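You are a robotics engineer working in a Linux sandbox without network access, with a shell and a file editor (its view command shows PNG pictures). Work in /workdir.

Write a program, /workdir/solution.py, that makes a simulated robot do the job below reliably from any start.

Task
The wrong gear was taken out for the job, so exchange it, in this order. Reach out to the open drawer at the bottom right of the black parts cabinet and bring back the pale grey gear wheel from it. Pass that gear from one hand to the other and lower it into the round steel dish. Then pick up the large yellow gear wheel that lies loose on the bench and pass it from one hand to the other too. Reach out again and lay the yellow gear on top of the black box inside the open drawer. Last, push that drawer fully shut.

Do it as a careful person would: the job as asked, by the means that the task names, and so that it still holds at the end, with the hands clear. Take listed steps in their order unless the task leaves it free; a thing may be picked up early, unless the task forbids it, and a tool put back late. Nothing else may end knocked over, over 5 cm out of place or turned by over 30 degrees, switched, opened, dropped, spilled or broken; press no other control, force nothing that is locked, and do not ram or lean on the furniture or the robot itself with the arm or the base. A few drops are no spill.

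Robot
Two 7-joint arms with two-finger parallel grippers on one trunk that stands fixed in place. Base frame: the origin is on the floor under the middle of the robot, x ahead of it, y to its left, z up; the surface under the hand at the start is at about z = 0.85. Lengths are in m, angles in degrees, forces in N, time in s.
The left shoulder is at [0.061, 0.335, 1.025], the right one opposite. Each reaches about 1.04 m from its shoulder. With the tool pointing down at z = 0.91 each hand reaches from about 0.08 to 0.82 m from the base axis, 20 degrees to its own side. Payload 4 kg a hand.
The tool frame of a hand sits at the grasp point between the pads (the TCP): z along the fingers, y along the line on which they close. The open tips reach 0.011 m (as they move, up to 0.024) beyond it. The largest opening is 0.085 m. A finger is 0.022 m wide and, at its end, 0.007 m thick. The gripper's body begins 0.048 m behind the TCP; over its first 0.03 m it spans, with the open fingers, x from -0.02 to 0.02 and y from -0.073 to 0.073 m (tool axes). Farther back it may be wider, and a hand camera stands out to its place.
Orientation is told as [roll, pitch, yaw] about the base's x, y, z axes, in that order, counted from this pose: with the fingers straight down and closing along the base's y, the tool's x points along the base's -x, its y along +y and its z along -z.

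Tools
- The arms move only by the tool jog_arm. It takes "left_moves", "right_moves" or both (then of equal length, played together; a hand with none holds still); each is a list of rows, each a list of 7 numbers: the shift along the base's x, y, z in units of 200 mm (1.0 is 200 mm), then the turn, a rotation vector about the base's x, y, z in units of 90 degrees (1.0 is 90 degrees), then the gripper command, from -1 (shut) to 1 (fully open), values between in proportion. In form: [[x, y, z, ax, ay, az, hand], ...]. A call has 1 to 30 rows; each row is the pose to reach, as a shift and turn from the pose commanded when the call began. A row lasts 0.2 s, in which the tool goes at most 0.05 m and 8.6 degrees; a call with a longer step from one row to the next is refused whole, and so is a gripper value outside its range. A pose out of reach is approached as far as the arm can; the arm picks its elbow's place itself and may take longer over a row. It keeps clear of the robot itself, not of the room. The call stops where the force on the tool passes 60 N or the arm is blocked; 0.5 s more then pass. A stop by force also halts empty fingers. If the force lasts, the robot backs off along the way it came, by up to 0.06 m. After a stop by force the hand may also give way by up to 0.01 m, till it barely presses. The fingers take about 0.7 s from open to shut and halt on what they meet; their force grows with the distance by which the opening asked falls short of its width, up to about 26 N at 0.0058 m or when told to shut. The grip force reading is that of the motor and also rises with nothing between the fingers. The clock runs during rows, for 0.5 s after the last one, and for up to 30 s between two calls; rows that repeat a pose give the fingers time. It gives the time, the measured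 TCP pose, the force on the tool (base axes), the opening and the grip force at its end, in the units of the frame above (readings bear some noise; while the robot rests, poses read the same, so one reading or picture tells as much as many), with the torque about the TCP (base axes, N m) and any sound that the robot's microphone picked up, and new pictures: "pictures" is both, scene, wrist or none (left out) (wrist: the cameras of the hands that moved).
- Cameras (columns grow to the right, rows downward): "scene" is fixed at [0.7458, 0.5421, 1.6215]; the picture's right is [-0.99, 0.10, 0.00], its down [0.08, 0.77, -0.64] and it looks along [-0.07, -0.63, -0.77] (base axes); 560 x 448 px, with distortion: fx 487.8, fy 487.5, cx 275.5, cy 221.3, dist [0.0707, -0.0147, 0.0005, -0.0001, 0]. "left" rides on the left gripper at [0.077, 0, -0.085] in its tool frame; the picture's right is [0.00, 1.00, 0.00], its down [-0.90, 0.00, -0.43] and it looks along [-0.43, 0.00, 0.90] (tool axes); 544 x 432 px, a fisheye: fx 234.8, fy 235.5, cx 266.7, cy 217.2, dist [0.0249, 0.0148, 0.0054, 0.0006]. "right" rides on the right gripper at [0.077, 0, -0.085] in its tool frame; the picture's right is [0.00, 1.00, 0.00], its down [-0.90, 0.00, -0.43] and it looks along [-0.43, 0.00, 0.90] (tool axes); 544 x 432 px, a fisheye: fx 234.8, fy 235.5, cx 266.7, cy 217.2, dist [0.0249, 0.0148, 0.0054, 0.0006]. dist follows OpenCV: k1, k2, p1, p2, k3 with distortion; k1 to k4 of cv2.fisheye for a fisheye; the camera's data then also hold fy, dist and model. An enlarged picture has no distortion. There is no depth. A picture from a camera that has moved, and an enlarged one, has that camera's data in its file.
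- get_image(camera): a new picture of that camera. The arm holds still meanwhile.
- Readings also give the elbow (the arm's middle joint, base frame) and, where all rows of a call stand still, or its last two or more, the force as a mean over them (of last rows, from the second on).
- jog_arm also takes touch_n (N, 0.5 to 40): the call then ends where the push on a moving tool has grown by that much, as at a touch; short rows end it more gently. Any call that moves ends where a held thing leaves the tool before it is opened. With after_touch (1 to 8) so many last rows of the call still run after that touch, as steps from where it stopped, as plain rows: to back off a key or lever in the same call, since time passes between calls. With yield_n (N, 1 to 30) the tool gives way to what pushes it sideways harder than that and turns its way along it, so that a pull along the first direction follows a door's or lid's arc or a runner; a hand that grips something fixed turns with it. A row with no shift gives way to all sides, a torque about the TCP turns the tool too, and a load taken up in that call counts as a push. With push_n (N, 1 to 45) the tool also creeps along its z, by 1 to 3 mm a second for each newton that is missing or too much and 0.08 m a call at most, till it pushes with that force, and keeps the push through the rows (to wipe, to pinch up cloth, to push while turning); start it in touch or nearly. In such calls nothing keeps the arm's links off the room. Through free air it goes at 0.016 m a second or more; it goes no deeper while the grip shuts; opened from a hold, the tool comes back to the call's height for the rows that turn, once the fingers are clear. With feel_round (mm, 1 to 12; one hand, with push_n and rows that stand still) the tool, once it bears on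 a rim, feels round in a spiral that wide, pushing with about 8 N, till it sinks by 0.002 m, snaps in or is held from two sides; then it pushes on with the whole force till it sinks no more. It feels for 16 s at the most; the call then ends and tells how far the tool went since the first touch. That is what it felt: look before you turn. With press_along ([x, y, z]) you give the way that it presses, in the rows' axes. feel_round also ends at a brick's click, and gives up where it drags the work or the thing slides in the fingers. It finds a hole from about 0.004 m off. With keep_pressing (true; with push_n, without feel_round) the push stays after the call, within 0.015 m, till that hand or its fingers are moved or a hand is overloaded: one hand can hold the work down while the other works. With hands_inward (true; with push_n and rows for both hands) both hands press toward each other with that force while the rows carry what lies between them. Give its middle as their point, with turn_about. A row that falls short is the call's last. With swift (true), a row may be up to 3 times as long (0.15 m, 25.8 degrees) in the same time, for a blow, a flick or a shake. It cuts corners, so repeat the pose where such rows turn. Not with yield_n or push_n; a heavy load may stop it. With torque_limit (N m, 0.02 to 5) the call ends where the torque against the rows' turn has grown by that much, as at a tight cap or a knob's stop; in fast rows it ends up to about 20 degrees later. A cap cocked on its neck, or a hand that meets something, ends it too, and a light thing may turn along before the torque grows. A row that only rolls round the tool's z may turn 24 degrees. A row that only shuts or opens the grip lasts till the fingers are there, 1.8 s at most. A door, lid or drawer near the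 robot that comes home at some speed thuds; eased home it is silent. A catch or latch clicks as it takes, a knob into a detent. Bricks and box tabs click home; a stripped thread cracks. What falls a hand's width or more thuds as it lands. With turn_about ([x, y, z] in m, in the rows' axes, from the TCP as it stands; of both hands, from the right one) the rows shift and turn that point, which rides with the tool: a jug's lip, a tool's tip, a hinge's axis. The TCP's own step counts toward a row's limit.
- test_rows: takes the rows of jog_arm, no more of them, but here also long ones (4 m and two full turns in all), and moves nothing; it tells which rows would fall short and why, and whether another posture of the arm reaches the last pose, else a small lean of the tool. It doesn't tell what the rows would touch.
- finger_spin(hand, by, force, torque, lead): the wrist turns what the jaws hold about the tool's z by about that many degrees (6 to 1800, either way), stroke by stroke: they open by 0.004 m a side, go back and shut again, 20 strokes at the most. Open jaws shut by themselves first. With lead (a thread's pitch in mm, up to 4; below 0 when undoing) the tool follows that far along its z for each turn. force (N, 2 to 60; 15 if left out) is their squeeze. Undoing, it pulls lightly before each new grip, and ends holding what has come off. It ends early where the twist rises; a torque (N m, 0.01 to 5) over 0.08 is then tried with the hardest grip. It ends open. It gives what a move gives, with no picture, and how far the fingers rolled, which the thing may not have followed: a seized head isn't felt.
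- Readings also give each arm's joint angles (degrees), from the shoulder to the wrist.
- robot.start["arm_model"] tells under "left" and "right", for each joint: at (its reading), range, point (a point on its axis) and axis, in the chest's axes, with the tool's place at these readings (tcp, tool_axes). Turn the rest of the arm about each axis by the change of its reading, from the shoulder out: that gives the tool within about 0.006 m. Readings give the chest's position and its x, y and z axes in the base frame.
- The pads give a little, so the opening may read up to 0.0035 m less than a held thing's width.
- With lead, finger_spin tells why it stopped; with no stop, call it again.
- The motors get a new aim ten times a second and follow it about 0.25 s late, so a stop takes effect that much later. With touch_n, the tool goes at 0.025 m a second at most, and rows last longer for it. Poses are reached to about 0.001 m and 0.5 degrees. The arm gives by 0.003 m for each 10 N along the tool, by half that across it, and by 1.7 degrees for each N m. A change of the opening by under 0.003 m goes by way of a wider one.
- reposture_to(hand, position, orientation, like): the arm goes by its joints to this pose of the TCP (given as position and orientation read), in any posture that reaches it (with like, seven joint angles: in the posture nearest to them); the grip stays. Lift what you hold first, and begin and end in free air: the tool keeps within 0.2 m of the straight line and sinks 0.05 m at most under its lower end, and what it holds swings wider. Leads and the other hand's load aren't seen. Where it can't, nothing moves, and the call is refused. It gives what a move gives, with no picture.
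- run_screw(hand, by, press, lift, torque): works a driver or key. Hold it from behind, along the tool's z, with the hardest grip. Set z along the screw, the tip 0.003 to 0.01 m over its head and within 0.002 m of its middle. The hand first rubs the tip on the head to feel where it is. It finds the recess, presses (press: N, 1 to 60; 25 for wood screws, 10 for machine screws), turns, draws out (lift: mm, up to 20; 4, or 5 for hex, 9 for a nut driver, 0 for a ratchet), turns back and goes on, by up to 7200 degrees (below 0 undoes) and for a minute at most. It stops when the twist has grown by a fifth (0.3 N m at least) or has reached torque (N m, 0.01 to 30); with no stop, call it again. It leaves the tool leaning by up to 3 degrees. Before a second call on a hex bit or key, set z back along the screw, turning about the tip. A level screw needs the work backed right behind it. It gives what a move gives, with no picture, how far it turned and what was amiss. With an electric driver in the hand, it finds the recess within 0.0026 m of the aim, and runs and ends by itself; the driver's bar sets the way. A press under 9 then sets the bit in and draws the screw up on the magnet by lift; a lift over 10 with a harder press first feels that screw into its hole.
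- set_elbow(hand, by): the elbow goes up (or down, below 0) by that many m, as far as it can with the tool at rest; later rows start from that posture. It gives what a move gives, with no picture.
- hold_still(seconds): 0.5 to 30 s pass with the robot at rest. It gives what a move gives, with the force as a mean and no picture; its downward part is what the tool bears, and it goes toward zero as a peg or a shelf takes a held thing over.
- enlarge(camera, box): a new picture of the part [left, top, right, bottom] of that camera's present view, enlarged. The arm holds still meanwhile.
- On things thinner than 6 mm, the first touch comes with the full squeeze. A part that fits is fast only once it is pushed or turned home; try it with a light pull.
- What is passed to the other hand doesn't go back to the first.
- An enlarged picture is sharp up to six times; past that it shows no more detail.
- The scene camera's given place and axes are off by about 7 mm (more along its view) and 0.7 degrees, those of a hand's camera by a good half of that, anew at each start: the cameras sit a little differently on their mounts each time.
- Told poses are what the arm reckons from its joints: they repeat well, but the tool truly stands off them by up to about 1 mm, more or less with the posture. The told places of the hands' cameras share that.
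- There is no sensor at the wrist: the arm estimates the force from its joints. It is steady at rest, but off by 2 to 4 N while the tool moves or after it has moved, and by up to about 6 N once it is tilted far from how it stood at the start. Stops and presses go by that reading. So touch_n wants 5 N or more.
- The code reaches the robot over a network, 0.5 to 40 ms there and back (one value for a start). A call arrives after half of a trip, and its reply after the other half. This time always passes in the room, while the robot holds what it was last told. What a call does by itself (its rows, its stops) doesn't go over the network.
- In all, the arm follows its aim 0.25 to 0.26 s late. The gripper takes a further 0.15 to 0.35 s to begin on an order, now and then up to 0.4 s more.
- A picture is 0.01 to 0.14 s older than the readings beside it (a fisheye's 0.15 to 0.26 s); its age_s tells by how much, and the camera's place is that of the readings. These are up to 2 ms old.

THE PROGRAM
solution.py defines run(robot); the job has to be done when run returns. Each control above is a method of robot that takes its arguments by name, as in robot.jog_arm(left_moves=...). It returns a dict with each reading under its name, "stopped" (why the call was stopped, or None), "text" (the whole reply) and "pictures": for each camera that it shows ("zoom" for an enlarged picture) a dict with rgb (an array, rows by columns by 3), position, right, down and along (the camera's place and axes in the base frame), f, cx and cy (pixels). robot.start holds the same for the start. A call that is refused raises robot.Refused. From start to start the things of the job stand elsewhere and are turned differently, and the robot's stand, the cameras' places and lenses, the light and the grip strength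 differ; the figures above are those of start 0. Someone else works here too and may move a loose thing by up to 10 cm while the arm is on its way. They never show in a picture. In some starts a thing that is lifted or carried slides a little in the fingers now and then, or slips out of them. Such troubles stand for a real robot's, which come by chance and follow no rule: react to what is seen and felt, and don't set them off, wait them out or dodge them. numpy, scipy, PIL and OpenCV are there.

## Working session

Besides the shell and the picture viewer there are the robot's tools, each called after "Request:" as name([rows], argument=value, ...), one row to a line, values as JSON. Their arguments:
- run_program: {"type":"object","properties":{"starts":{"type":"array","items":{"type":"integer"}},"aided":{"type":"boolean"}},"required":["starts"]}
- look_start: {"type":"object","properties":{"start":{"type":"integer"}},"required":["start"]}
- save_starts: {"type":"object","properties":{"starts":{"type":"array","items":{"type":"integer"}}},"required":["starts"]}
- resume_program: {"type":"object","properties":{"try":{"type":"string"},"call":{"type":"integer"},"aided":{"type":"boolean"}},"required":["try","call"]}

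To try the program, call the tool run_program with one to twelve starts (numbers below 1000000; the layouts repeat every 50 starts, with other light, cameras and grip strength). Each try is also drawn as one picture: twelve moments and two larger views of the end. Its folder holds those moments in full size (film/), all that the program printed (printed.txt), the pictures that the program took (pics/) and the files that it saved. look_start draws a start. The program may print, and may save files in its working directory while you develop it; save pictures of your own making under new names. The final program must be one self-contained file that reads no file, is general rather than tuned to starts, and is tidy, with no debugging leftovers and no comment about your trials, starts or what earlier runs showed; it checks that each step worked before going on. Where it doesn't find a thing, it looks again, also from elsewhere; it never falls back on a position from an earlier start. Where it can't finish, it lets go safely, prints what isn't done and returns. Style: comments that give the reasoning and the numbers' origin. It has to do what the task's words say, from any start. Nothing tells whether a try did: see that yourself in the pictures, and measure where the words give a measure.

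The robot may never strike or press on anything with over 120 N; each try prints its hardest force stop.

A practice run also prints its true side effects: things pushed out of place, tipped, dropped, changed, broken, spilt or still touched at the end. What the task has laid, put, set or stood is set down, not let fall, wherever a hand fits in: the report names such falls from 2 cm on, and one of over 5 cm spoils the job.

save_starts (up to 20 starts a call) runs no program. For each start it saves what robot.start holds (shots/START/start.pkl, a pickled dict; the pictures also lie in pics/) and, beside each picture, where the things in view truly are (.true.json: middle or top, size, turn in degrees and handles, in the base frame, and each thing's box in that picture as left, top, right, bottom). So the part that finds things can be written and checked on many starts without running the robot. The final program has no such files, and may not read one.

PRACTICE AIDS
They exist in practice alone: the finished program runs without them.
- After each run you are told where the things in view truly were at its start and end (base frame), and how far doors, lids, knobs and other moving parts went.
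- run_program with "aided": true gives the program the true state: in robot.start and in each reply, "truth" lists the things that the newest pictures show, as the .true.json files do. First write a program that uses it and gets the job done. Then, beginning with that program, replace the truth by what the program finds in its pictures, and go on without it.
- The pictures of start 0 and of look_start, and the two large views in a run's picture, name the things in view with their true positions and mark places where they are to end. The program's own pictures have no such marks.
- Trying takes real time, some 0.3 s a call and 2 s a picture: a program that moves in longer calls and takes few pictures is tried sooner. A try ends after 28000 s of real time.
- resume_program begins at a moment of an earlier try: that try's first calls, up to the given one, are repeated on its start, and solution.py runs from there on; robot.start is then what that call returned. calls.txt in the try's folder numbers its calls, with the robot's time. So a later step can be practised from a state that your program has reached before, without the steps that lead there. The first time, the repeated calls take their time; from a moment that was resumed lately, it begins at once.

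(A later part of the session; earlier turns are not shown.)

Request:
run_program(starts=[312,313,314,316,317,319,320,322,323,324,325,326])

```text
start 312: the program ran to its end; ended at 350 s after 219 calls; force stops 0; side effects: none; picture: runs/038_start312/film.png
truly, at the start (base frame, m): large gear wheel middle [0.923, 0.119, 0.903], turned -90.0 degrees; parts dish middle [0.606, 0.142, 0.867], turned 153.0 degrees; large gear wheel middle [0.62, -0.174, 0.855], turned 41.0 degrees; project box middle [0.927, 0.121, 0.886], turned -90.0 degrees; bottom-row far-right drawer middle [0.953, 0.121, 0.889], slid to 0.115 (shut 0.0, open 0.118)
truly, at the end (base frame, m): large gear wheel middle [0.606, 0.141, 0.859], turned -169.0 degrees; parts dish middle [0.606, 0.141, 0.867], turned 153.0 degrees; large gear wheel middle [1.045, 0.119, 0.903], turned 126.0 degrees; project box middle [1.041, 0.12, 0.886], turned -90.0 degrees; bottom-row far-right drawer middle [1.069, 0.121, 0.889], slid to 0.0 (shut 0.0, open 0.118); sweep button middle [0.637, 0.658, 0.883], slid to -0.0 (shut 0.0, open 0.003); servo tester switch middle [0.637, 0.694, 0.882], turned to -12.0 degrees (shut -12.0, open 12.0)
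truly, parts that move: bottom-row far-right drawer slides from 0 (shut) to 118 (open) mm: 115 at the start, -0 to 115 on the way, 0 at the end; sweep button slides from 0 (shut) to 3 (open) mm: -0 at the start, -0 to -0 on the way, -0 at the end; servo tester switch turns from -12 (shut) to 12 (open) degrees: -12 at the start, -12 to -12 on the way, -12 at the end; servo angle dial turns from -90 (shut) to 90 (open) degrees: -0 at the start, -0 to -0 on the way, -0 at the end; servo horn turns from -92 (shut) to 92 (open) degrees: -0 at the start, -0 to -0 on the way, -0 at the end; third-lowest-row centre-right drawer slides from 0 (shut) to 118 (open) mm: 0 at the start, 0 to 0 on the way, 0 at the end; fourth-lowest-row fifth-from-left drawer slides from 0 (shut) to 118 (open) mm: 0 at the start, 0 to 0 on the way, 0 at the end; fourth-lowest-row sixth-from-left drawer slides from 0 (shut) to 118 (open) mm: 0 at the start, 0 to 0 on the way, 0 at the end
The gears are exchanged and the drawer is shut.

start 313: the program ran to its end; ended at 334 s after 189 calls; force stops 0; side effects: none; picture: runs/038_start313/film.png
truly, at the start (base frame, m): large gear wheel middle [0.823, -0.181, 0.903], turned -90.0 degrees; parts dish middle [0.352, 0.247, 0.867], turned 1.0 degrees; large gear wheel middle [0.561, -0.405, 0.855], turned -7.0 degrees; project box middle [0.827, -0.179, 0.886], turned -90.0 degrees; bottom-row far-right drawer middle [0.853, -0.179, 0.889], slid to 0.115 (shut 0.0, open 0.118); sweep button middle [0.537, 0.358, 0.883], slid to -0.0 (shut 0.0, open 0.003); battery pack middle [0.591, 0.362, 0.896], turned -90.0 degrees; servo tester switch middle [0.537, 0.394, 0.882], turned to -12.0 degrees (shut -12.0, open 12.0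); servo tester middle [0.565, 0.4, 0.884], turned -90.0 degrees; servo horn middle [0.599, 0.428, 0.921], turned to -0.0 degrees (shut -92.0, open 92.0); servo angle dial middle [0.541, 0.438, 0.889], turned to -0.0 degrees (shut -90.0, open 90.0)
truly, at the end (base frame, m): large gear wheel middle [0.351, 0.248, 0.859], turned 90.0 degrees; parts dish middle [0.351, 0.247, 0.867], turned 1.0 degrees; large gear wheel middle [0.947, -0.183, 0.903], turned -60.0 degrees; project box middle [0.942, -0.179, 0.886], turned -90.0 degrees; bottom-row far-right drawer middle [0.969, -0.179, 0.889], slid to 0.0 (shut 0.0, open 0.118); jumper wire middle [0.506, 0.478, 0.852], turned 50.0 degrees; jumper wire middle [0.529, 0.601, 0.852], turned -55.0 degrees; servo angle dial middle [0.541, 0.438, 0.889], turned to -0.0 degrees (shut -90.0, open 90.0); flux brush middle [0.538, 0.675, 0.866], turned -32.0 degrees; practice board middle [0.57, 0.54, 0.858], turned -86.0 degrees; servo tester switch middle [0.537, 0.394, 0.882], turned to -12.0 degrees (shut -12.0, open 12.0); jumper wire middle [0.57, 0.629, 0.852], turned -15.0 degrees; sweep button middle [0.537, 0.358, 0.883], slid to -0.0 (shut 0.0, open 0.003); alcohol dispenser middle [0.55, 0.75, 0.894], turned -90.0 degrees; servo horn middle [0.599, 0.428, 0.921], turned to -0.0 degrees (shut -92.0, open 92.0); servo tester middle [0.565, 0.4, 0.884], turned -90.0 degrees
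truly, parts that move: bottom-row far-right drawer slides from 0 (shut) to 118 (open) mm: 115 at the start, -0 to 115 on the way, 0 at the end; sweep button slides from 0 (shut) to 3 (open) mm: -0 at the start, -0 to -0 on the way, -0 at the end; servo tester switch turns from -12 (shut) to 12 (open) degrees: -12 at the start, -12 to -12 on the way, -12 at the end; servo horn turns from -92 (shut) to 92 (open) degrees: -0 at the start, -0 to -0 on the way, -0 at the end; servo angle dial turns from -90 (shut) to 90 (open) degrees: -0 at the start, -0 to -0 on the way, -0 at the end; third-lowest-row far-right drawer slides from 0 (shut) to 118 (open) mm: 0 at the start, 0 to 0 on the way, 0 at the end; fourth-lowest-row far-right drawer slides from 0 (shut) to 118 (open) mm: 0 at the start, 0 to 0 on the way, 0 at the end; fourth-lowest-row seventh-from-left drawer slides from 0 (shut) to 118 (open) mm: 0 at the start, 0 to 0 on the way, 0 at the end
The gears are exchanged and the drawer is shut.

start 314: the program ran to its end; ended at 319 s after 185 calls; force stops 0; side effects: none; picture: runs/038_start314/film.png
truly, at the start (base frame, m): large gear wheel middle [0.773, -0.081, 0.903], turned -90.0 degrees; parts dish middle [0.546, 0.3, 0.867], turned 168.0 degrees; large gear wheel middle [0.498, -0.233, 0.855], turned 156.0 degrees; project box middle [0.777, -0.079, 0.886], turned -90.0 degrees; bottom-row far-right drawer middle [0.803, -0.079, 0.889], slid to 0.115 (shut 0.0, open 0.118); sweep button middle [0.487, 0.458, 0.883], slid to -0.0 (shut 0.0, open 0.003); battery pack middle [0.541, 0.462, 0.896], turned -90.0 degrees; servo tester switch middle [0.487, 0.494, 0.882], turned to -12.0 degrees (shut -12.0, open 12.0);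 servo horn middle [0.549, 0.528, 0.921], turned to -0.0 degrees (shut -92.0, open 92.0); servo tester middle [0.515, 0.5, 0.884], turned -90.0 degrees
truly, at the end (base frame, m): large gear wheel middle [0.547, 0.299, 0.859], turned 0.0 degrees; parts dish middle [0.546, 0.3, 0.867], turned 168.0 degrees; large gear wheel middle [0.897, -0.078, 0.903], turned -114.0 degrees; project box middle [0.891, -0.079, 0.886], turned -90.0 degrees; bottom-row far-right drawer middle [0.918, -0.079, 0.889], slid to -0.0 (shut 0.0, open 0.118); servo angle dial middle [0.491, 0.538, 0.889], turned to -0.0 degrees (shut -90.0, open 90.0); servo tester switch middle [0.487, 0.494, 0.882], turned to -12.0 degrees (shut -12.0, open 12.0); sweep button middle [0.487, 0.458, 0.883], slid to -0.0 (shut 0.0, open 0.003); servo horn middle [0.549, 0.528, 0.921], turned to -0.0 degrees (shut -92.0, open 92.0); servo tester middle [0.515, 0.5, 0.884], turned -90.0 degrees; jumper wire middle [0.478, 0.702, 0.852], turned -55.0 degrees; practice board middle [0.52, 0.64, 0.858], turned -86.0 degrees; battery pack middle [0.541, 0.462, 0.896], turned -90.0 degrees; flux brush middle [0.488, 0.775, 0.866], turned -32.0 degrees; jumper wire middle [0.519, 0.729, 0.852], turned -15.0 degrees; alcohol dispenser dish middle [0.5, 0.85, 0.95], slid to -0.0 (shut 0.0, open 0.007)
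truly, parts that move: bottom-row far-right drawer slides from 0 (shut) to 118 (open) mm: 115 at the start, -0 to 115 on the way, -0 at the end; sweep button slides from 0 (shut) to 3 (open) mm: -0 at the start, -0 to -0 on the way, -0 at the end; servo tester switch turns from -12 (shut) to 12 (open) degrees: -12 at the start, -12 to -12 on the way, -12 at the end; servo horn turns from -92 (shut) to 92 (open) degrees: -0 at the start, -0 to -0 on the way, -0 at the end; servo angle dial turns from -90 (shut) to 90 (open) degrees: -0 at the start, -0 to -0 on the way, -0 at the end; fifth-lowest-row far-right drawer slides from 0 (shut) to 118 (open) mm: 4 at the start, 4 to 4 on the way, 4 at the end; fourth-lowest-row far-right drawer slides from 0 (shut) to 118 (open) mm: 0 at the start, 0 to 0 on the way, 0 at the end; motors drawer slides from 0 (shut) to 118 (open) mm: 0 at the start, 0 to 0 on the way, 0 at the end
The gears are exchanged and the drawer is shut.

start 316: the program ran to its end; ended at 326 s after 188 calls; force stops 0; side effects: none; picture: runs/038_start316/film.png
truly, at the start (base frame, m): large gear wheel middle [0.773, -0.081, 0.903], turned -90.0 degrees; parts dish middle [0.351, -0.002, 0.867], turned 98.0 degrees; large gear wheel middle [0.546, -0.213, 0.855], turned 38.0 degrees; project box middle [0.777, -0.079, 0.886], turned -90.0 degrees; bottom-row far-right drawer middle [0.803, -0.079, 0.889], slid to 0.115 (shut 0.0, open 0.118); sweep button middle [0.487, 0.458, 0.883], slid to -0.0 (shut 0.0, open 0.003); battery pack middle [0.541, 0.462, 0.896], turned -90.0 degrees; servo tester switch middle [0.487, 0.494, 0.882], turned to -12.0 degrees (shut -12.0, open 12.0); servo tester middle [0.515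, 0.5, 0.884], turned -90.0 degrees; servo horn middle [0.549, 0.528, 0.921], turned to -0.0 degrees (shut -92.0, open 92.0)
truly, at the end (base frame, m): large gear wheel middle [0.351, -0.003, 0.859], turned -85.0 degrees; parts dish middle [0.351, -0.002, 0.867], turned 98.0 degrees; large gear wheel middle [0.896, -0.078, 0.903], turned 125.0 degrees; project box middle [0.891, -0.079, 0.886], turned -90.0 degrees; bottom-row far-right drawer middle [0.918, -0.079, 0.889], slid to -0.0 (shut 0.0, open 0.118); jumper wire middle [0.456, 0.578, 0.852], turned 50.0 degrees; servo angle dial middle [0.491, 0.538, 0.889], turned to -0.0 degrees (shut -90.0, open 90.0); servo tester switch middle [0.487, 0.494, 0.882], turned to -12.0 degrees (shut -12.0, open 12.0); sweep button middle [0.487, 0.458, 0.883], slid to -0.0 (shut 0.0, open 0.003); servo horn middle [0.549, 0.528, 0.921], turned to -0.0 degrees (shut -92.0, open 92.0); servo tester middle [0.515, 0.5, 0.884], turned -90.0 degrees; jumper wire middle [0.478, 0.702, 0.852], turned -55.0 degrees; practice board middle [0.52, 0.64, 0.858], turned -86.0 degrees; battery pack middle [0.541, 0.462, 0.896], turned -90.0 degrees; flux brush middle [0.488, 0.775, 0.866], turned -32.0 degrees; jumper wire middle [0.519, 0.729, 0.852], turned -15.0 degrees
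truly, parts that move: bottom-row far-right drawer slides from 0 (shut) to 118 (open) mm: 115 at the start, -0 to 115 on the way, -0 at the end; sweep button slides from 0 (shut) to 3 (open) mm: -0 at the start, -0 to -0 on the way, -0 at the end; servo tester switch turns from -12 (shut) to 12 (open) degrees: -12 at the start, -12 to -12 on the way, -12 at the end; servo horn turns from -92 (shut) to 92 (open) degrees: -0 at the start, -0 to -0 on the way, -0 at the end; servo angle dial turns from -90 (shut) to 90 (open) degrees: -0 at the start, -0 to -0 on the way, -0 at the end; fifth-lowest-row far-right drawer slides from 0 (shut) to 118 (open) mm: 4 at the start, 4 to 4 on the way, 4 at the end; fifth-lowest-row second-from-left drawer slides from 0 (shut) to 118 (open) mm: 0 at the start, 0 to 0 on the way, 0 at the end; fourth-lowest-row second-from-left drawer slides from 0 (shut) to 118 (open) mm: 0 at the start, 0 to 0 on the way, 0 at the end
The gears are exchanged and the drawer is shut.

start 317: the program ran to its end; ended at 780 s after 395 calls; force stops 0; side effects: none; picture: runs/038_start317/film.png
truly, at the start (base frame, m): large gear wheel middle [0.923, -0.081, 0.903], turned -90.0 degrees; parts dish middle [0.689, 0.1, 0.867], turned -163.0 degrees; large gear wheel middle [0.781, -0.214, 0.855], turned -58.0 degrees; project box middle [0.927, -0.079, 0.886], turned -90.0 degrees; bottom-row far-right drawer middle [0.953, -0.079, 0.889], slid to 0.115 (shut 0.0, open 0.118)
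truly, at the end (base frame, m): large gear wheel middle [0.69, 0.1, 0.859], turned 80.0 degrees; parts dish middle [0.689, 0.1, 0.867], turned -163.0 degrees; large gear wheel middle [1.044, -0.08, 0.903], turned -124.0 degrees; project box middle [1.041, -0.079, 0.886], turned -90.0 degrees; bottom-row far-right drawer middle [1.069, -0.079, 0.889], slid to 0.0 (shut 0.0, open 0.118); servo angle dial middle [0.641, 0.538, 0.889], turned to -0.0 degrees (shut -90.0, open 90.0); servo tester switch middle [0.637, 0.494, 0.882], turned to -12.0 degrees (shut -12.0, open 12.0); sweep button middle [0.637, 0.458, 0.883], slid to -0.0 (shut 0.0, open 0.003)
truly, parts that move: bottom-row far-right drawer slides from 0 (shut) to 118 (open) mm: 115 at the start, -0 to 115 on the way, 0 at the end; sweep button slides from 0 (shut) to 3 (open) mm: -0 at the start, -0 to -0 on the way, -0 at the end; servo tester switch turns from -12 (shut) to 12 (open) degrees: -12 at the start, -12 to -12 on the way, -12 at the end; servo angle dial turns from -90 (shut) to 90 (open) degrees: -0 at the start, -0 to -0 on the way, -0 at the end; servo horn turns from -92 (shut) to 92 (open) degrees: -0 at the start, -0 to -0 on the way, -0 at the end; fourth-lowest-row far-right drawer slides from 0 (shut) to 118 (open) mm: 0 at the start, 0 to 0 on the way, 0 at the end; fifth-lowest-row far-right drawer slides from 0 (shut) to 118 (open) mm: 4 at the start, 4 to 4 on the way, 4 at the end; third-lowest-row far-right drawer slides from 0 (shut) to 118 (open) mm: 0 at the start, 0 to 0 on the way, 0 at the end
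Looking again: the grey gear slipped from the right hand.
Looking again: the grey gear slipped from the left hand.
The gears are exchanged and the drawer is shut.

start 319: the program ran to its end; ended at 322 s after 186 calls; force stops 0; side effects: none; picture: runs/038_start319/film.png
truly, at the start (base frame, m): large gear wheel middle [0.773, -0.031, 0.903], turned -90.0 degrees; parts dish middle [0.488, 0.027, 0.867], turned 28.0 degrees; large gear wheel middle [0.576, -0.232, 0.855], turned 50.0 degrees; project box middle [0.777, -0.029, 0.886], turned -90.0 degrees; bottom-row far-right drawer middle [0.803, -0.029, 0.889], slid to 0.115 (shut 0.0, open 0.118)
truly, at the end (base frame, m): large gear wheel middle [0.489, 0.027, 0.859], turned -11.0 degrees; parts dish middle [0.488, 0.027, 0.867], turned 28.0 degrees; large gear wheel middle [0.891, -0.028, 0.903], turned 142.0 degrees; project box middle [0.891, -0.029, 0.886], turned -90.0 degrees; bottom-row far-right drawer middle [0.918, -0.029, 0.889], slid to -0.0 (shut 0.0, open 0.118); servo tester switch middle [0.487, 0.544, 0.882], turned to -12.0 degrees (shut -12.0, open 12.0); servo angle dial middle [0.491, 0.588, 0.889], turned to -0.0 degrees (shut -90.0, open 90.0); sweep button middle [0.487, 0.508, 0.883], slid to -0.0 (shut 0.0, open 0.003); servo tester middle [0.515, 0.55, 0.884], turned -90.0 degrees; servo horn middle [0.549, 0.578, 0.921], turned to -0.0 degrees (shut -92.0, open 92.0); battery pack middle [0.541, 0.512, 0.896], turned -90.0 degrees; practice board middle [0.52, 0.69, 0.858], turned -86.0 degrees; flux brush middle [0.488, 0.825, 0.866], turned -32.0 degrees; three-way terminal block middle [0.578, 0.715, 0.857], turned -62.0 degrees; alcohol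 dispenser dish middle [0.5, 0.9, 0.95], slid to -0.0 (shut 0.0, open 0.007)
truly, parts that move: bottom-row far-right drawer slides from 0 (shut) to 118 (open) mm: 115 at the start, -0 to 115 on the way, -0 at the end; sweep button slides from 0 (shut) to 3 (open) mm: -0 at the start, -0 to -0 on the way, -0 at the end; servo tester switch turns from -12 (shut) to 12 (open) degrees: -12 at the start, -12 to -12 on the way, -12 at the end; servo horn turns from -92 (shut) to 92 (open) degrees: -0 at the start, -0 to -0 on the way, -0 at the end; servo angle dial turns from -90 (shut) to 90 (open) degrees: -0 at the start, -0 to -0 on the way, -0 at the end; fifth-lowest-row far-right drawer slides from 0 (shut) to 118 (open) mm: 4 at the start, 4 to 4 on the way, 4 at the end; fourth-lowest-row far-right drawer slides from 0 (shut) to 118 (open) mm: 0 at the start, 0 to 0 on the way, 0 at the end; motors drawer slides from 0 (shut) to 118 (open) mm: 0 at the start, 0 to 0 on the way, 0 at the end
The gears are exchanged and the drawer is shut.

start 320: the program ran to its end; ended at 367 s after 211 calls; force stops 0; side effects: none; picture: runs/038_start320/film.png
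truly, at the start (base frame, m): large gear wheel middle [0.823, -0.031, 0.903], turned -90.0 degrees; parts dish middle [0.705, 0.311, 0.867], turned 120.0 degrees; large gear wheel middle [0.628, -0.251, 0.855], turned 139.0 degrees; project box middle [0.827, -0.029, 0.886], turned -90.0 degrees; bottom-row far-right drawer middle [0.853, -0.029, 0.889], slid to 0.115 (shut 0.0, open 0.118)
truly, at the end (base frame, m): large gear wheel middle [0.706, 0.311, 0.859], turned 169.0 degrees; parts dish middle [0.705, 0.311, 0.867], turned 120.0 degrees; large gear wheel middle [0.94, -0.026, 0.903], turned -130.0 degrees; project box middle [0.941, -0.029, 0.886], turned -90.0 degrees; bottom-row far-right drawer middle [0.968, -0.029, 0.889], slid to -0.0 (shut 0.0, open 0.118); servo tester switch middle [0.537, 0.544, 0.882], turned to -12.0 degrees (shut -12.0, open 12.0); servo angle dial middle [0.541, 0.588, 0.889], turned to -0.0 degrees (shut -90.0, open 90.0); sweep button middle [0.537, 0.508, 0.883], slid to -0.0 (shut 0.0, open 0.003); servo tester middle [0.565, 0.55, 0.884], turned -90.0 degrees; servo horn middle [0.599, 0.578, 0.921], turned to -0.0 degrees (shut -92.0, open 92.0); battery pack middle [0.591, 0.512, 0.896], turned -90.0 degrees; practice board middle [0.57, 0.69, 0.858], turned -86.0 degrees; flux brush middle [0.538, 0.825, 0.866], turned -32.0 degrees
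truly, parts that move: bottom-row far-right drawer slides from 0 (shut) to 118 (open) mm: 115 at the start, -0 to 115 on the way, -0 at the end; sweep button slides from 0 (shut) to 3 (open) mm: -0 at the start, -0 to -0 on the way, -0 at the end; servo tester switch turns from -12 (shut) to 12 (open) degrees: -12 at the start, -12 to -12 on the way, -12 at the end; servo horn turns from -92 (shut) to 92 (open) degrees: -0 at the start, -0 to -0 on the way, -0 at the end; servo angle dial turns from -90 (shut) to 90 (open) degrees: -0 at the start, -0 to -0 on the way, -0 at the end; third-lowest-row far-right drawer slides from 0 (shut) to 118 (open) mm: 0 at the start, 0 to 0 on the way, 0 at the end; fourth-lowest-row far-right drawer slides from 0 (shut) to 118 (open) mm: 0 at the start, 0 to 0 on the way, 0 at the end; fourth-lowest-row seventh-from-left drawer slides from 0 (shut) to 118 (open) mm: 0 at the start, 0 to 0 on the way, 0 at the end
Looking again: the grey gear slipped from the right hand.
The gears are exchanged and the drawer is shut.

start 322: the program ran to its end; ended at 320 s after 187 calls; force stops 0; side effects: none; picture: runs/038_start322/film.png
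truly, at the start (base frame, m): large gear wheel middle [0.773, -0.031, 0.903], turned -90.0 degrees; parts dish middle [0.641, 0.227, 0.867], turned -68.0 degrees; large gear wheel middle [0.577, -0.19, 0.855], turned -84.0 degrees; project box middle [0.777, -0.029, 0.886], turned -90.0 degrees; bottom-row far-right drawer middle [0.803, -0.029, 0.889], slid to 0.115 (shut 0.0, open 0.118); sweep button middle [0.487, 0.508, 0.883], slid to -0.0 (shut 0.0, open 0.003); battery pack middle [0.541, 0.512, 0.896], turned -90.0 degrees; servo tester switch middle [0.487, 0.544, 0.882], turned to -12.0 degrees (shut -12.0, open 12.0); servo tester middle [0.515, 0.55, 0.884], turned -90.0 degrees; servo horn middle [0.549, 0.578, 0.921], turned to -0.0 degrees (shut -92.0, open 92.0)
truly, at the end (base frame, m): large gear wheel middle [0.642, 0.227, 0.859], turned 0.0 degrees; parts dish middle [0.641, 0.227, 0.867], turned -68.0 degrees; large gear wheel middle [0.893, -0.031, 0.903], turned 8.0 degrees; project box middle [0.891, -0.029, 0.886], turned -90.0 degrees; bottom-row far-right drawer middle [0.918, -0.029, 0.889], slid to -0.0 (shut 0.0, open 0.118); servo tester switch middle [0.487, 0.544, 0.882], turned to -12.0 degrees (shut -12.0, open 12.0); servo angle dial middle [0.491, 0.588, 0.889], turned to -0.0 degrees (shut -90.0, open 90.0); sweep button middle [0.487, 0.508, 0.883], slid to -0.0 (shut 0.0, open 0.003); servo tester middle [0.515, 0.55, 0.884], turned -90.0 degrees; servo horn middle [0.549, 0.578, 0.921], turned to -0.0 degrees (shut -92.0, open 92.0); battery pack middle [0.541, 0.512, 0.896], turned -90.0 degrees; practice board middle [0.52, 0.69, 0.858], turned -86.0 degrees; jumper wire middle [0.479, 0.751, 0.852], turned -55.0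 degrees; flux brush middle [0.488, 0.825, 0.866], turned -32.0 degrees; jumper wire middle [0.52, 0.779, 0.852], turned -15.0 degrees; three-way terminal block middle [0.578, 0.715, 0.857], turned -62.0 degrees
truly, parts that move: bottom-row far-right drawer slides from 0 (shut) to 118 (open) mm: 115 at the start, -0 to 115.9 on the way, -0 at the end; sweep button slides from 0 (shut) to 3 (open) mm: -0 at the start, -0 to -0 on the way, -0 at the end; servo tester switch turns from -12 (shut) to 12 (open) degrees: -12 at the start, -12 to -12 on the way, -12 at the end; servo horn turns from -92 (shut) to 92 (open) degrees: -0 at the start, -0 to -0 on the way, -0 at the end; servo angle dial turns from -90 (shut) to 90 (open) degrees: -0 at the start, -0 to -0 on the way, -0 at the end; fifth-lowest-row far-right drawer slides from 0 (shut) to 118 (open) mm: 4 at the start, 4 to 4 on the way, 4 at the end; fourth-lowest-row far-right drawer slides from 0 (shut) to 118 (open) mm: 0 at the start, 0 to 0 on the way, 0 at the end; motors drawer slides from 0 (shut) to 118 (open) mm: 0 at the start, 0 to 0 on the way, 0 at the end
The gears are exchanged and the drawer is shut.

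start 323: the program ran to its end; ended at 480 s after 284 calls; force stops 0; side effects: none; picture: runs/038_start323/film.png
truly, at the start (base frame, m): large gear wheel middle [0.773, -0.031, 0.903], turned -90.0 degrees; parts dish middle [0.325, 0.253, 0.867], turned 101.0 degrees; large gear wheel middle [0.669, -0.215, 0.855], turned -178.0 degrees; project box middle [0.777, -0.029, 0.886], turned -90.0 degrees; bottom-row far-right drawer middle [0.803, -0.029, 0.889], slid to 0.115 (shut 0.0, open 0.118)
truly, at the end (base frame, m): large gear wheel middle [0.325, 0.254, 0.859], turned -175.0 degrees; parts dish middle [0.325, 0.253, 0.867], turned 101.0 degrees; large gear wheel middle [0.89, -0.028, 0.903], turned -88.0 degrees; project box middle [0.891, -0.029, 0.886], turned -90.0 degrees; bottom-row far-right drawer middle [0.918, -0.029, 0.889], slid to -0.0 (shut 0.0, open 0.118); servo tester switch middle [0.487, 0.544, 0.882], turned to -12.0 degrees (shut -12.0, open 12.0); servo angle dial middle [0.491, 0.588, 0.889], turned to -0.0 degrees (shut -90.0, open 90.0); sweep button middle [0.487, 0.508, 0.883], slid to -0.0 (shut 0.0, open 0.003); servo tester middle [0.515, 0.55, 0.884], turned -90.0 degrees; servo horn middle [0.549, 0.578, 0.921], turned to -0.0 degrees (shut -92.0, open 92.0); battery pack middle [0.541, 0.512, 0.896], turned -90.0 degrees; practice board middle [0.52, 0.69, 0.858], turned -86.0 degrees; flux brush middle [0.488, 0.825, 0.866], turned -32.0 degrees; three-way terminal block middle [0.578, 0.715, 0.857], turned -62.0 degrees; alcohol dispenser dish middle [0.5, 0.9, 0.95], slid to -0.0 (shut 0.0, open 0.007)
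truly, parts that move: bottom-row far-right drawer slides from 0 (shut) to 118 (open) mm: 115 at the start, 0 to 115 on the way, -0 at the end; sweep button slides from 0 (shut) to 3 (open) mm: -0 at the start, -0 to -0 on the way, -0 at the end; servo tester switch turns from -12 (shut) to 12 (open) degrees: -12 at the start, -12 to -12 on the way, -12 at the end; servo horn turns from -92 (shut) to 92 (open) degrees: -0 at the start, -0 to -0 on the way, -0 at the end; servo angle dial turns from -90 (shut) to 90 (open) degrees: -0 at the start, -0 to -0 on the way, -0 at the end; fifth-lowest-row far-right drawer slides from 0 (shut) to 118 (open) mm: 4 at the start, 4 to 4 on the way, 4 at the end; fourth-lowest-row far-right drawer slides from 0 (shut) to 118 (open) mm: 0 at the start, 0 to 0 on the way, 0 at the end; motors drawer slides from 0 (shut) to 118 (open) mm: 0 at the start, 0 to 0 on the way, 0 at the end
Looking again: the grey gear slipped from the right hand.
Looking again: the grey gear slipped from the left hand.
Looking again: the grey gear slipped from the left hand.
The gears are exchanged and the drawer is shut.

start 324: the program ran to its end; ended at 368 s after 224 calls; force stops 0; side effects: none; picture: runs/038_start324/film.png
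truly, at the start (base frame, m): large gear wheel middle [0.873, -0.031, 0.903], turned -90.0 degrees; parts dish middle [0.693, 0.316, 0.867], turned -36.0 degrees; large gear wheel middle [0.591, -0.305, 0.855], turned 131.0 degrees; project box middle [0.877, -0.029, 0.886], turned -90.0 degrees; bottom-row far-right drawer middle [0.903, -0.029, 0.889], slid to 0.115 (shut 0.0, open 0.118)
truly, at the end (base frame, m): large gear wheel middle [0.694, 0.315, 0.859], turned -167.0 degrees; parts dish middle [0.693, 0.316, 0.867], turned -36.0 degrees; large gear wheel middle [0.992, -0.029, 0.903], turned 121.0 degrees; project box middle [0.992, -0.028, 0.886], turned -90.0 degrees; bottom-row far-right drawer middle [1.019, -0.029, 0.889], slid to 0.0 (shut 0.0, open 0.118); servo tester switch middle [0.587, 0.544, 0.882], turned to -12.0 degrees (shut -12.0, open 12.0); servo angle dial middle [0.591, 0.588, 0.889], turned to -0.0 degrees (shut -90.0, open 90.0); sweep button middle [0.587, 0.508, 0.883], slid to -0.0 (shut 0.0, open 0.003); servo tester middle [0.615, 0.55, 0.884], turned -90.0 degrees; servo horn middle [0.649, 0.578, 0.921], turned to -0.0 degrees (shut -92.0, open 92.0); battery pack middle [0.641, 0.512, 0.896], turned -90.0 degrees; practice board middle [0.62, 0.69, 0.858], turned -86.0 degrees
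truly, parts that move: bottom-row far-right drawer slides from 0 (shut) to 118 (open) mm: 115 at the start, -0 to 115.4 on the way, 0 at the end; sweep button slides from 0 (shut) to 3 (open) mm: -0 at the start, -0 to -0 on the way, -0 at the end; servo tester switch turns from -12 (shut) to 12 (open) degrees: -12 at the start, -12 to -12 on the way, -12 at the end; servo horn turns from -92 (shut) to 92 (open) degrees: -0 at the start, -0 to -0 on the way, -0 at the end; servo angle dial turns from -90 (shut) to 90 (open) degrees: -0 at the start, -0 to -0 on the way, -0 at the end; fifth-lowest-row far-right drawer slides from 0 (shut) to 118 (open) mm: 4 at the start, 4 to 4 on the way, 4 at the end; fifth-lowest-row seventh-from-left drawer slides from 0 (shut) to 118 (open) mm: 0 at the start, 0 to 0 on the way, 0 at the end; fourth-lowest-row seventh-from-left drawer slides from 0 (shut) to 118 (open) mm: 0 at the start, 0 to 0 on the way, 0 at the end
Looking again: the yellow gear slipped from the left hand.
The gears are exchanged and the drawer is shut.

start 325: the program ran to its end; ended at 351 s after 217 calls; force stops 0; side effects: none; picture: runs/038_start325/film.png
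truly, at the start (base frame, m): large gear wheel middle [0.823, 0.119, 0.903], turned -90.0 degrees; parts dish middle [0.548, 0.264, 0.867], turned -7.0 degrees; large gear wheel middle [0.574, -0.195, 0.855], turned 133.0 degrees; project box middle [0.827, 0.121, 0.886], turned -90.0 degrees; bottom-row far-right drawer middle [0.853, 0.121, 0.889], slid to 0.115 (shut 0.0, open 0.118)
truly, at the end (base frame, m): large gear wheel middle [0.549, 0.264, 0.859], turned -165.0 degrees; parts dish middle [0.548, 0.264, 0.867], turned -7.0 degrees; large gear wheel middle [0.943, 0.122, 0.903], turned -146.0 degrees; project box middle [0.941, 0.121, 0.886], turned -90.0 degrees; bottom-row far-right drawer middle [0.969, 0.121, 0.889], slid to -0.0 (shut 0.0, open 0.118); sweep button middle [0.537, 0.658, 0.883], slid to -0.0 (shut 0.0, open 0.003); servo tester switch middle [0.537, 0.694, 0.882], turned to -12.0 degrees (shut -12.0, open 12.0); servo angle dial middle [0.541, 0.738, 0.889], turned to -0.0 degrees (shut -90.0, open 90.0); battery pack middle [0.591, 0.662, 0.896], turned -90.0 degrees; servo tester middle [0.565, 0.7, 0.884], turned -90.0 degrees; servo horn middle [0.599, 0.728, 0.921], turned to -0.0 degrees (shut -92.0, open 92.0)
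truly, parts that move: bottom-row far-right drawer slides from 0 (shut) to 118 (open) mm: 115 at the start, -0 to 115 on the way, -0 at the end; sweep button slides from 0 (shut) to 3 (open) mm: -0 at the start, -0 to -0 on the way, -0 at the end; servo tester switch turns from -12 (shut) to 12 (open) degrees: -12 at the start, -12 to -12 on the way, -12 at the end; servo angle dial turns from -90 (shut) to 90 (open) degrees: -0 at the start, -0 to -0 on the way, -0 at the end; servo horn turns from -92 (shut) to 92 (open) degrees: -0 at the start, -0 to -0 on the way, -0 at the end; fifth-lowest-row far-right drawer slides from 0 (shut) to 118 (open) mm: 4 at the start, 4 to 4 on the way, 4 at the end; fourth-lowest-row far-right drawer slides from 0 (shut) to 118 (open) mm: 0 at the start, 0 to 0 on the way, 0 at the end; motors drawer slides from 0 (shut) to 118 (open) mm: 0 at the start, 0 to 0 on the way, 0 at the end
The gears are exchanged and the drawer is shut.

start 326: the program ran to its end; ended at 345 s after 198 calls; force stops 0; side effects: none; picture: runs/038_start326/film.png
truly, at the start (base frame, m): large gear wheel middle [0.773, -0.031, 0.903], turned -90.0 degrees; parts dish middle [0.442, 0.129, 0.867], turned 50.0 degrees; large gear wheel middle [0.556, -0.271, 0.855], turned -65.0 degrees; project box middle [0.777, -0.029, 0.886], turned -90.0 degrees; bottom-row far-right drawer middle [0.803, -0.029, 0.889], slid to 0.115 (shut 0.0, open 0.118)
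truly, at the end (base frame, m): large gear wheel middle [0.443, 0.13, 0.859], turned 0.0 degrees; parts dish middle [0.442, 0.129, 0.867], turned 50.0 degrees; large gear wheel middle [0.892, -0.029, 0.903], turned 26.0 degrees; project box middle [0.891, -0.029, 0.886], turned -90.0 degrees; bottom-row far-right drawer middle [0.919, -0.029, 0.889], slid to 0.0 (shut 0.0, open 0.118); servo tester switch middle [0.487, 0.544, 0.882], turned to -12.0 degrees (shut -12.0, open 12.0); servo angle dial middle [0.491, 0.588, 0.889], turned to -0.0 degrees (shut -90.0, open 90.0); sweep button middle [0.487, 0.508, 0.883], slid to -0.0 (shut 0.0, open 0.003); servo tester middle [0.515, 0.55, 0.884], turned -90.0 degrees; servo horn middle [0.549, 0.578, 0.921], turned to -0.0 degrees (shut -92.0, open 92.0); battery pack middle [0.541, 0.512, 0.896], turned -90.0 degrees; practice board middle [0.52, 0.69, 0.858], turned -86.0 degrees; flux brush middle [0.488, 0.825, 0.866], turned -32.0 degrees; three-way terminal block middle [0.578, 0.715, 0.857], turned -62.0 degrees; alcohol dispenser dish middle [0.5, 0.9, 0.95], slid to -0.0 (shut 0.0, open 0.007)
truly, parts that move: bottom-row far-right drawer slides from 0 (shut) to 118 (open) mm: 115 at the start, -0 to 115 on the way, 0 at the end; sweep button slides from 0 (shut) to 3 (open) mm: -0 at the start, -0 to -0 on the way, -0 at the end; servo tester switch turns from -12 (shut) to 12 (open) degrees: -12 at the start, -12 to -12 on the way, -12 at the end; servo horn turns from -92 (shut) to 92 (open) degrees: -0 at the start, -0 to -0 on the way, -0 at the end; servo angle dial turns from -90 (shut) to 90 (open) degrees: -0 at the start, -0 to -0 on the way, -0 at the end; fifth-lowest-row far-right drawer slides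 from 0 (shut) to 118 (open) mm: 4 at the start, 4 to 4 on the way, 4 at the end; fourth-lowest-row far-right drawer slides from 0 (shut) to 118 (open) mm: 0 at the start, 0 to 0 on the way, 0 at the end; fifth-lowest-row fourth-from-left drawer slides from 0 (shut) to 118 (open) mm: 0 at the start, 0 to 0 on the way, 0 at the end
Looking again: the yellow gear isn't where it was seen.
The gears are exchanged and the drawer is shut.
```

View /workdir/runs/038_start317/film.png

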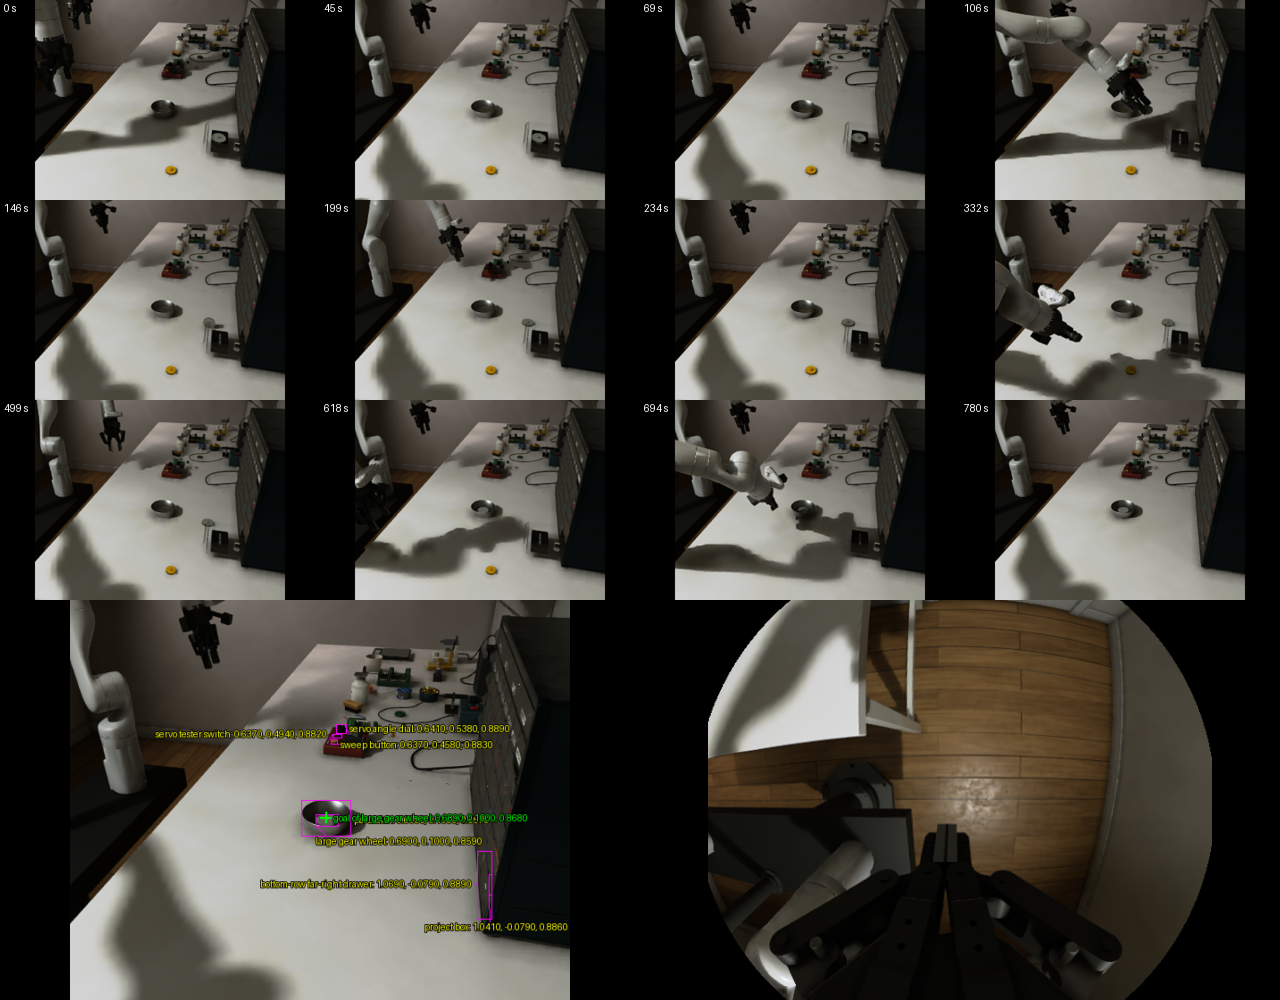

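```bash
cd /workdir && cmp solution.py runs/038_start317/solution.py && echo "solution.py is the tested file"; grep -c slipped runs/03[78]*/printed.txt | grep -v ':0'; cat runs/03[78]*/printed.txt | grep -c slipped; grep -l "isn't where" runs/03[78]*/printed.txt; grep -l "exchanged" runs/03[78]*/printed.txt | wc -l
```

```text
solution.py is the tested file
runs/037_start207/printed.txt:1
runs/037_start208/printed.txt:1
runs/037_start209/printed.txt:1
runs/037_start210/printed.txt:1
runs/038_start317/printed.txt:2
runs/038_start320/printed.txt:1
runs/038_start323/printed.txt:3
runs/038_start324/printed.txt:1
11
runs/037_start210/printed.txt
runs/038_start326/printed.txt
22
```

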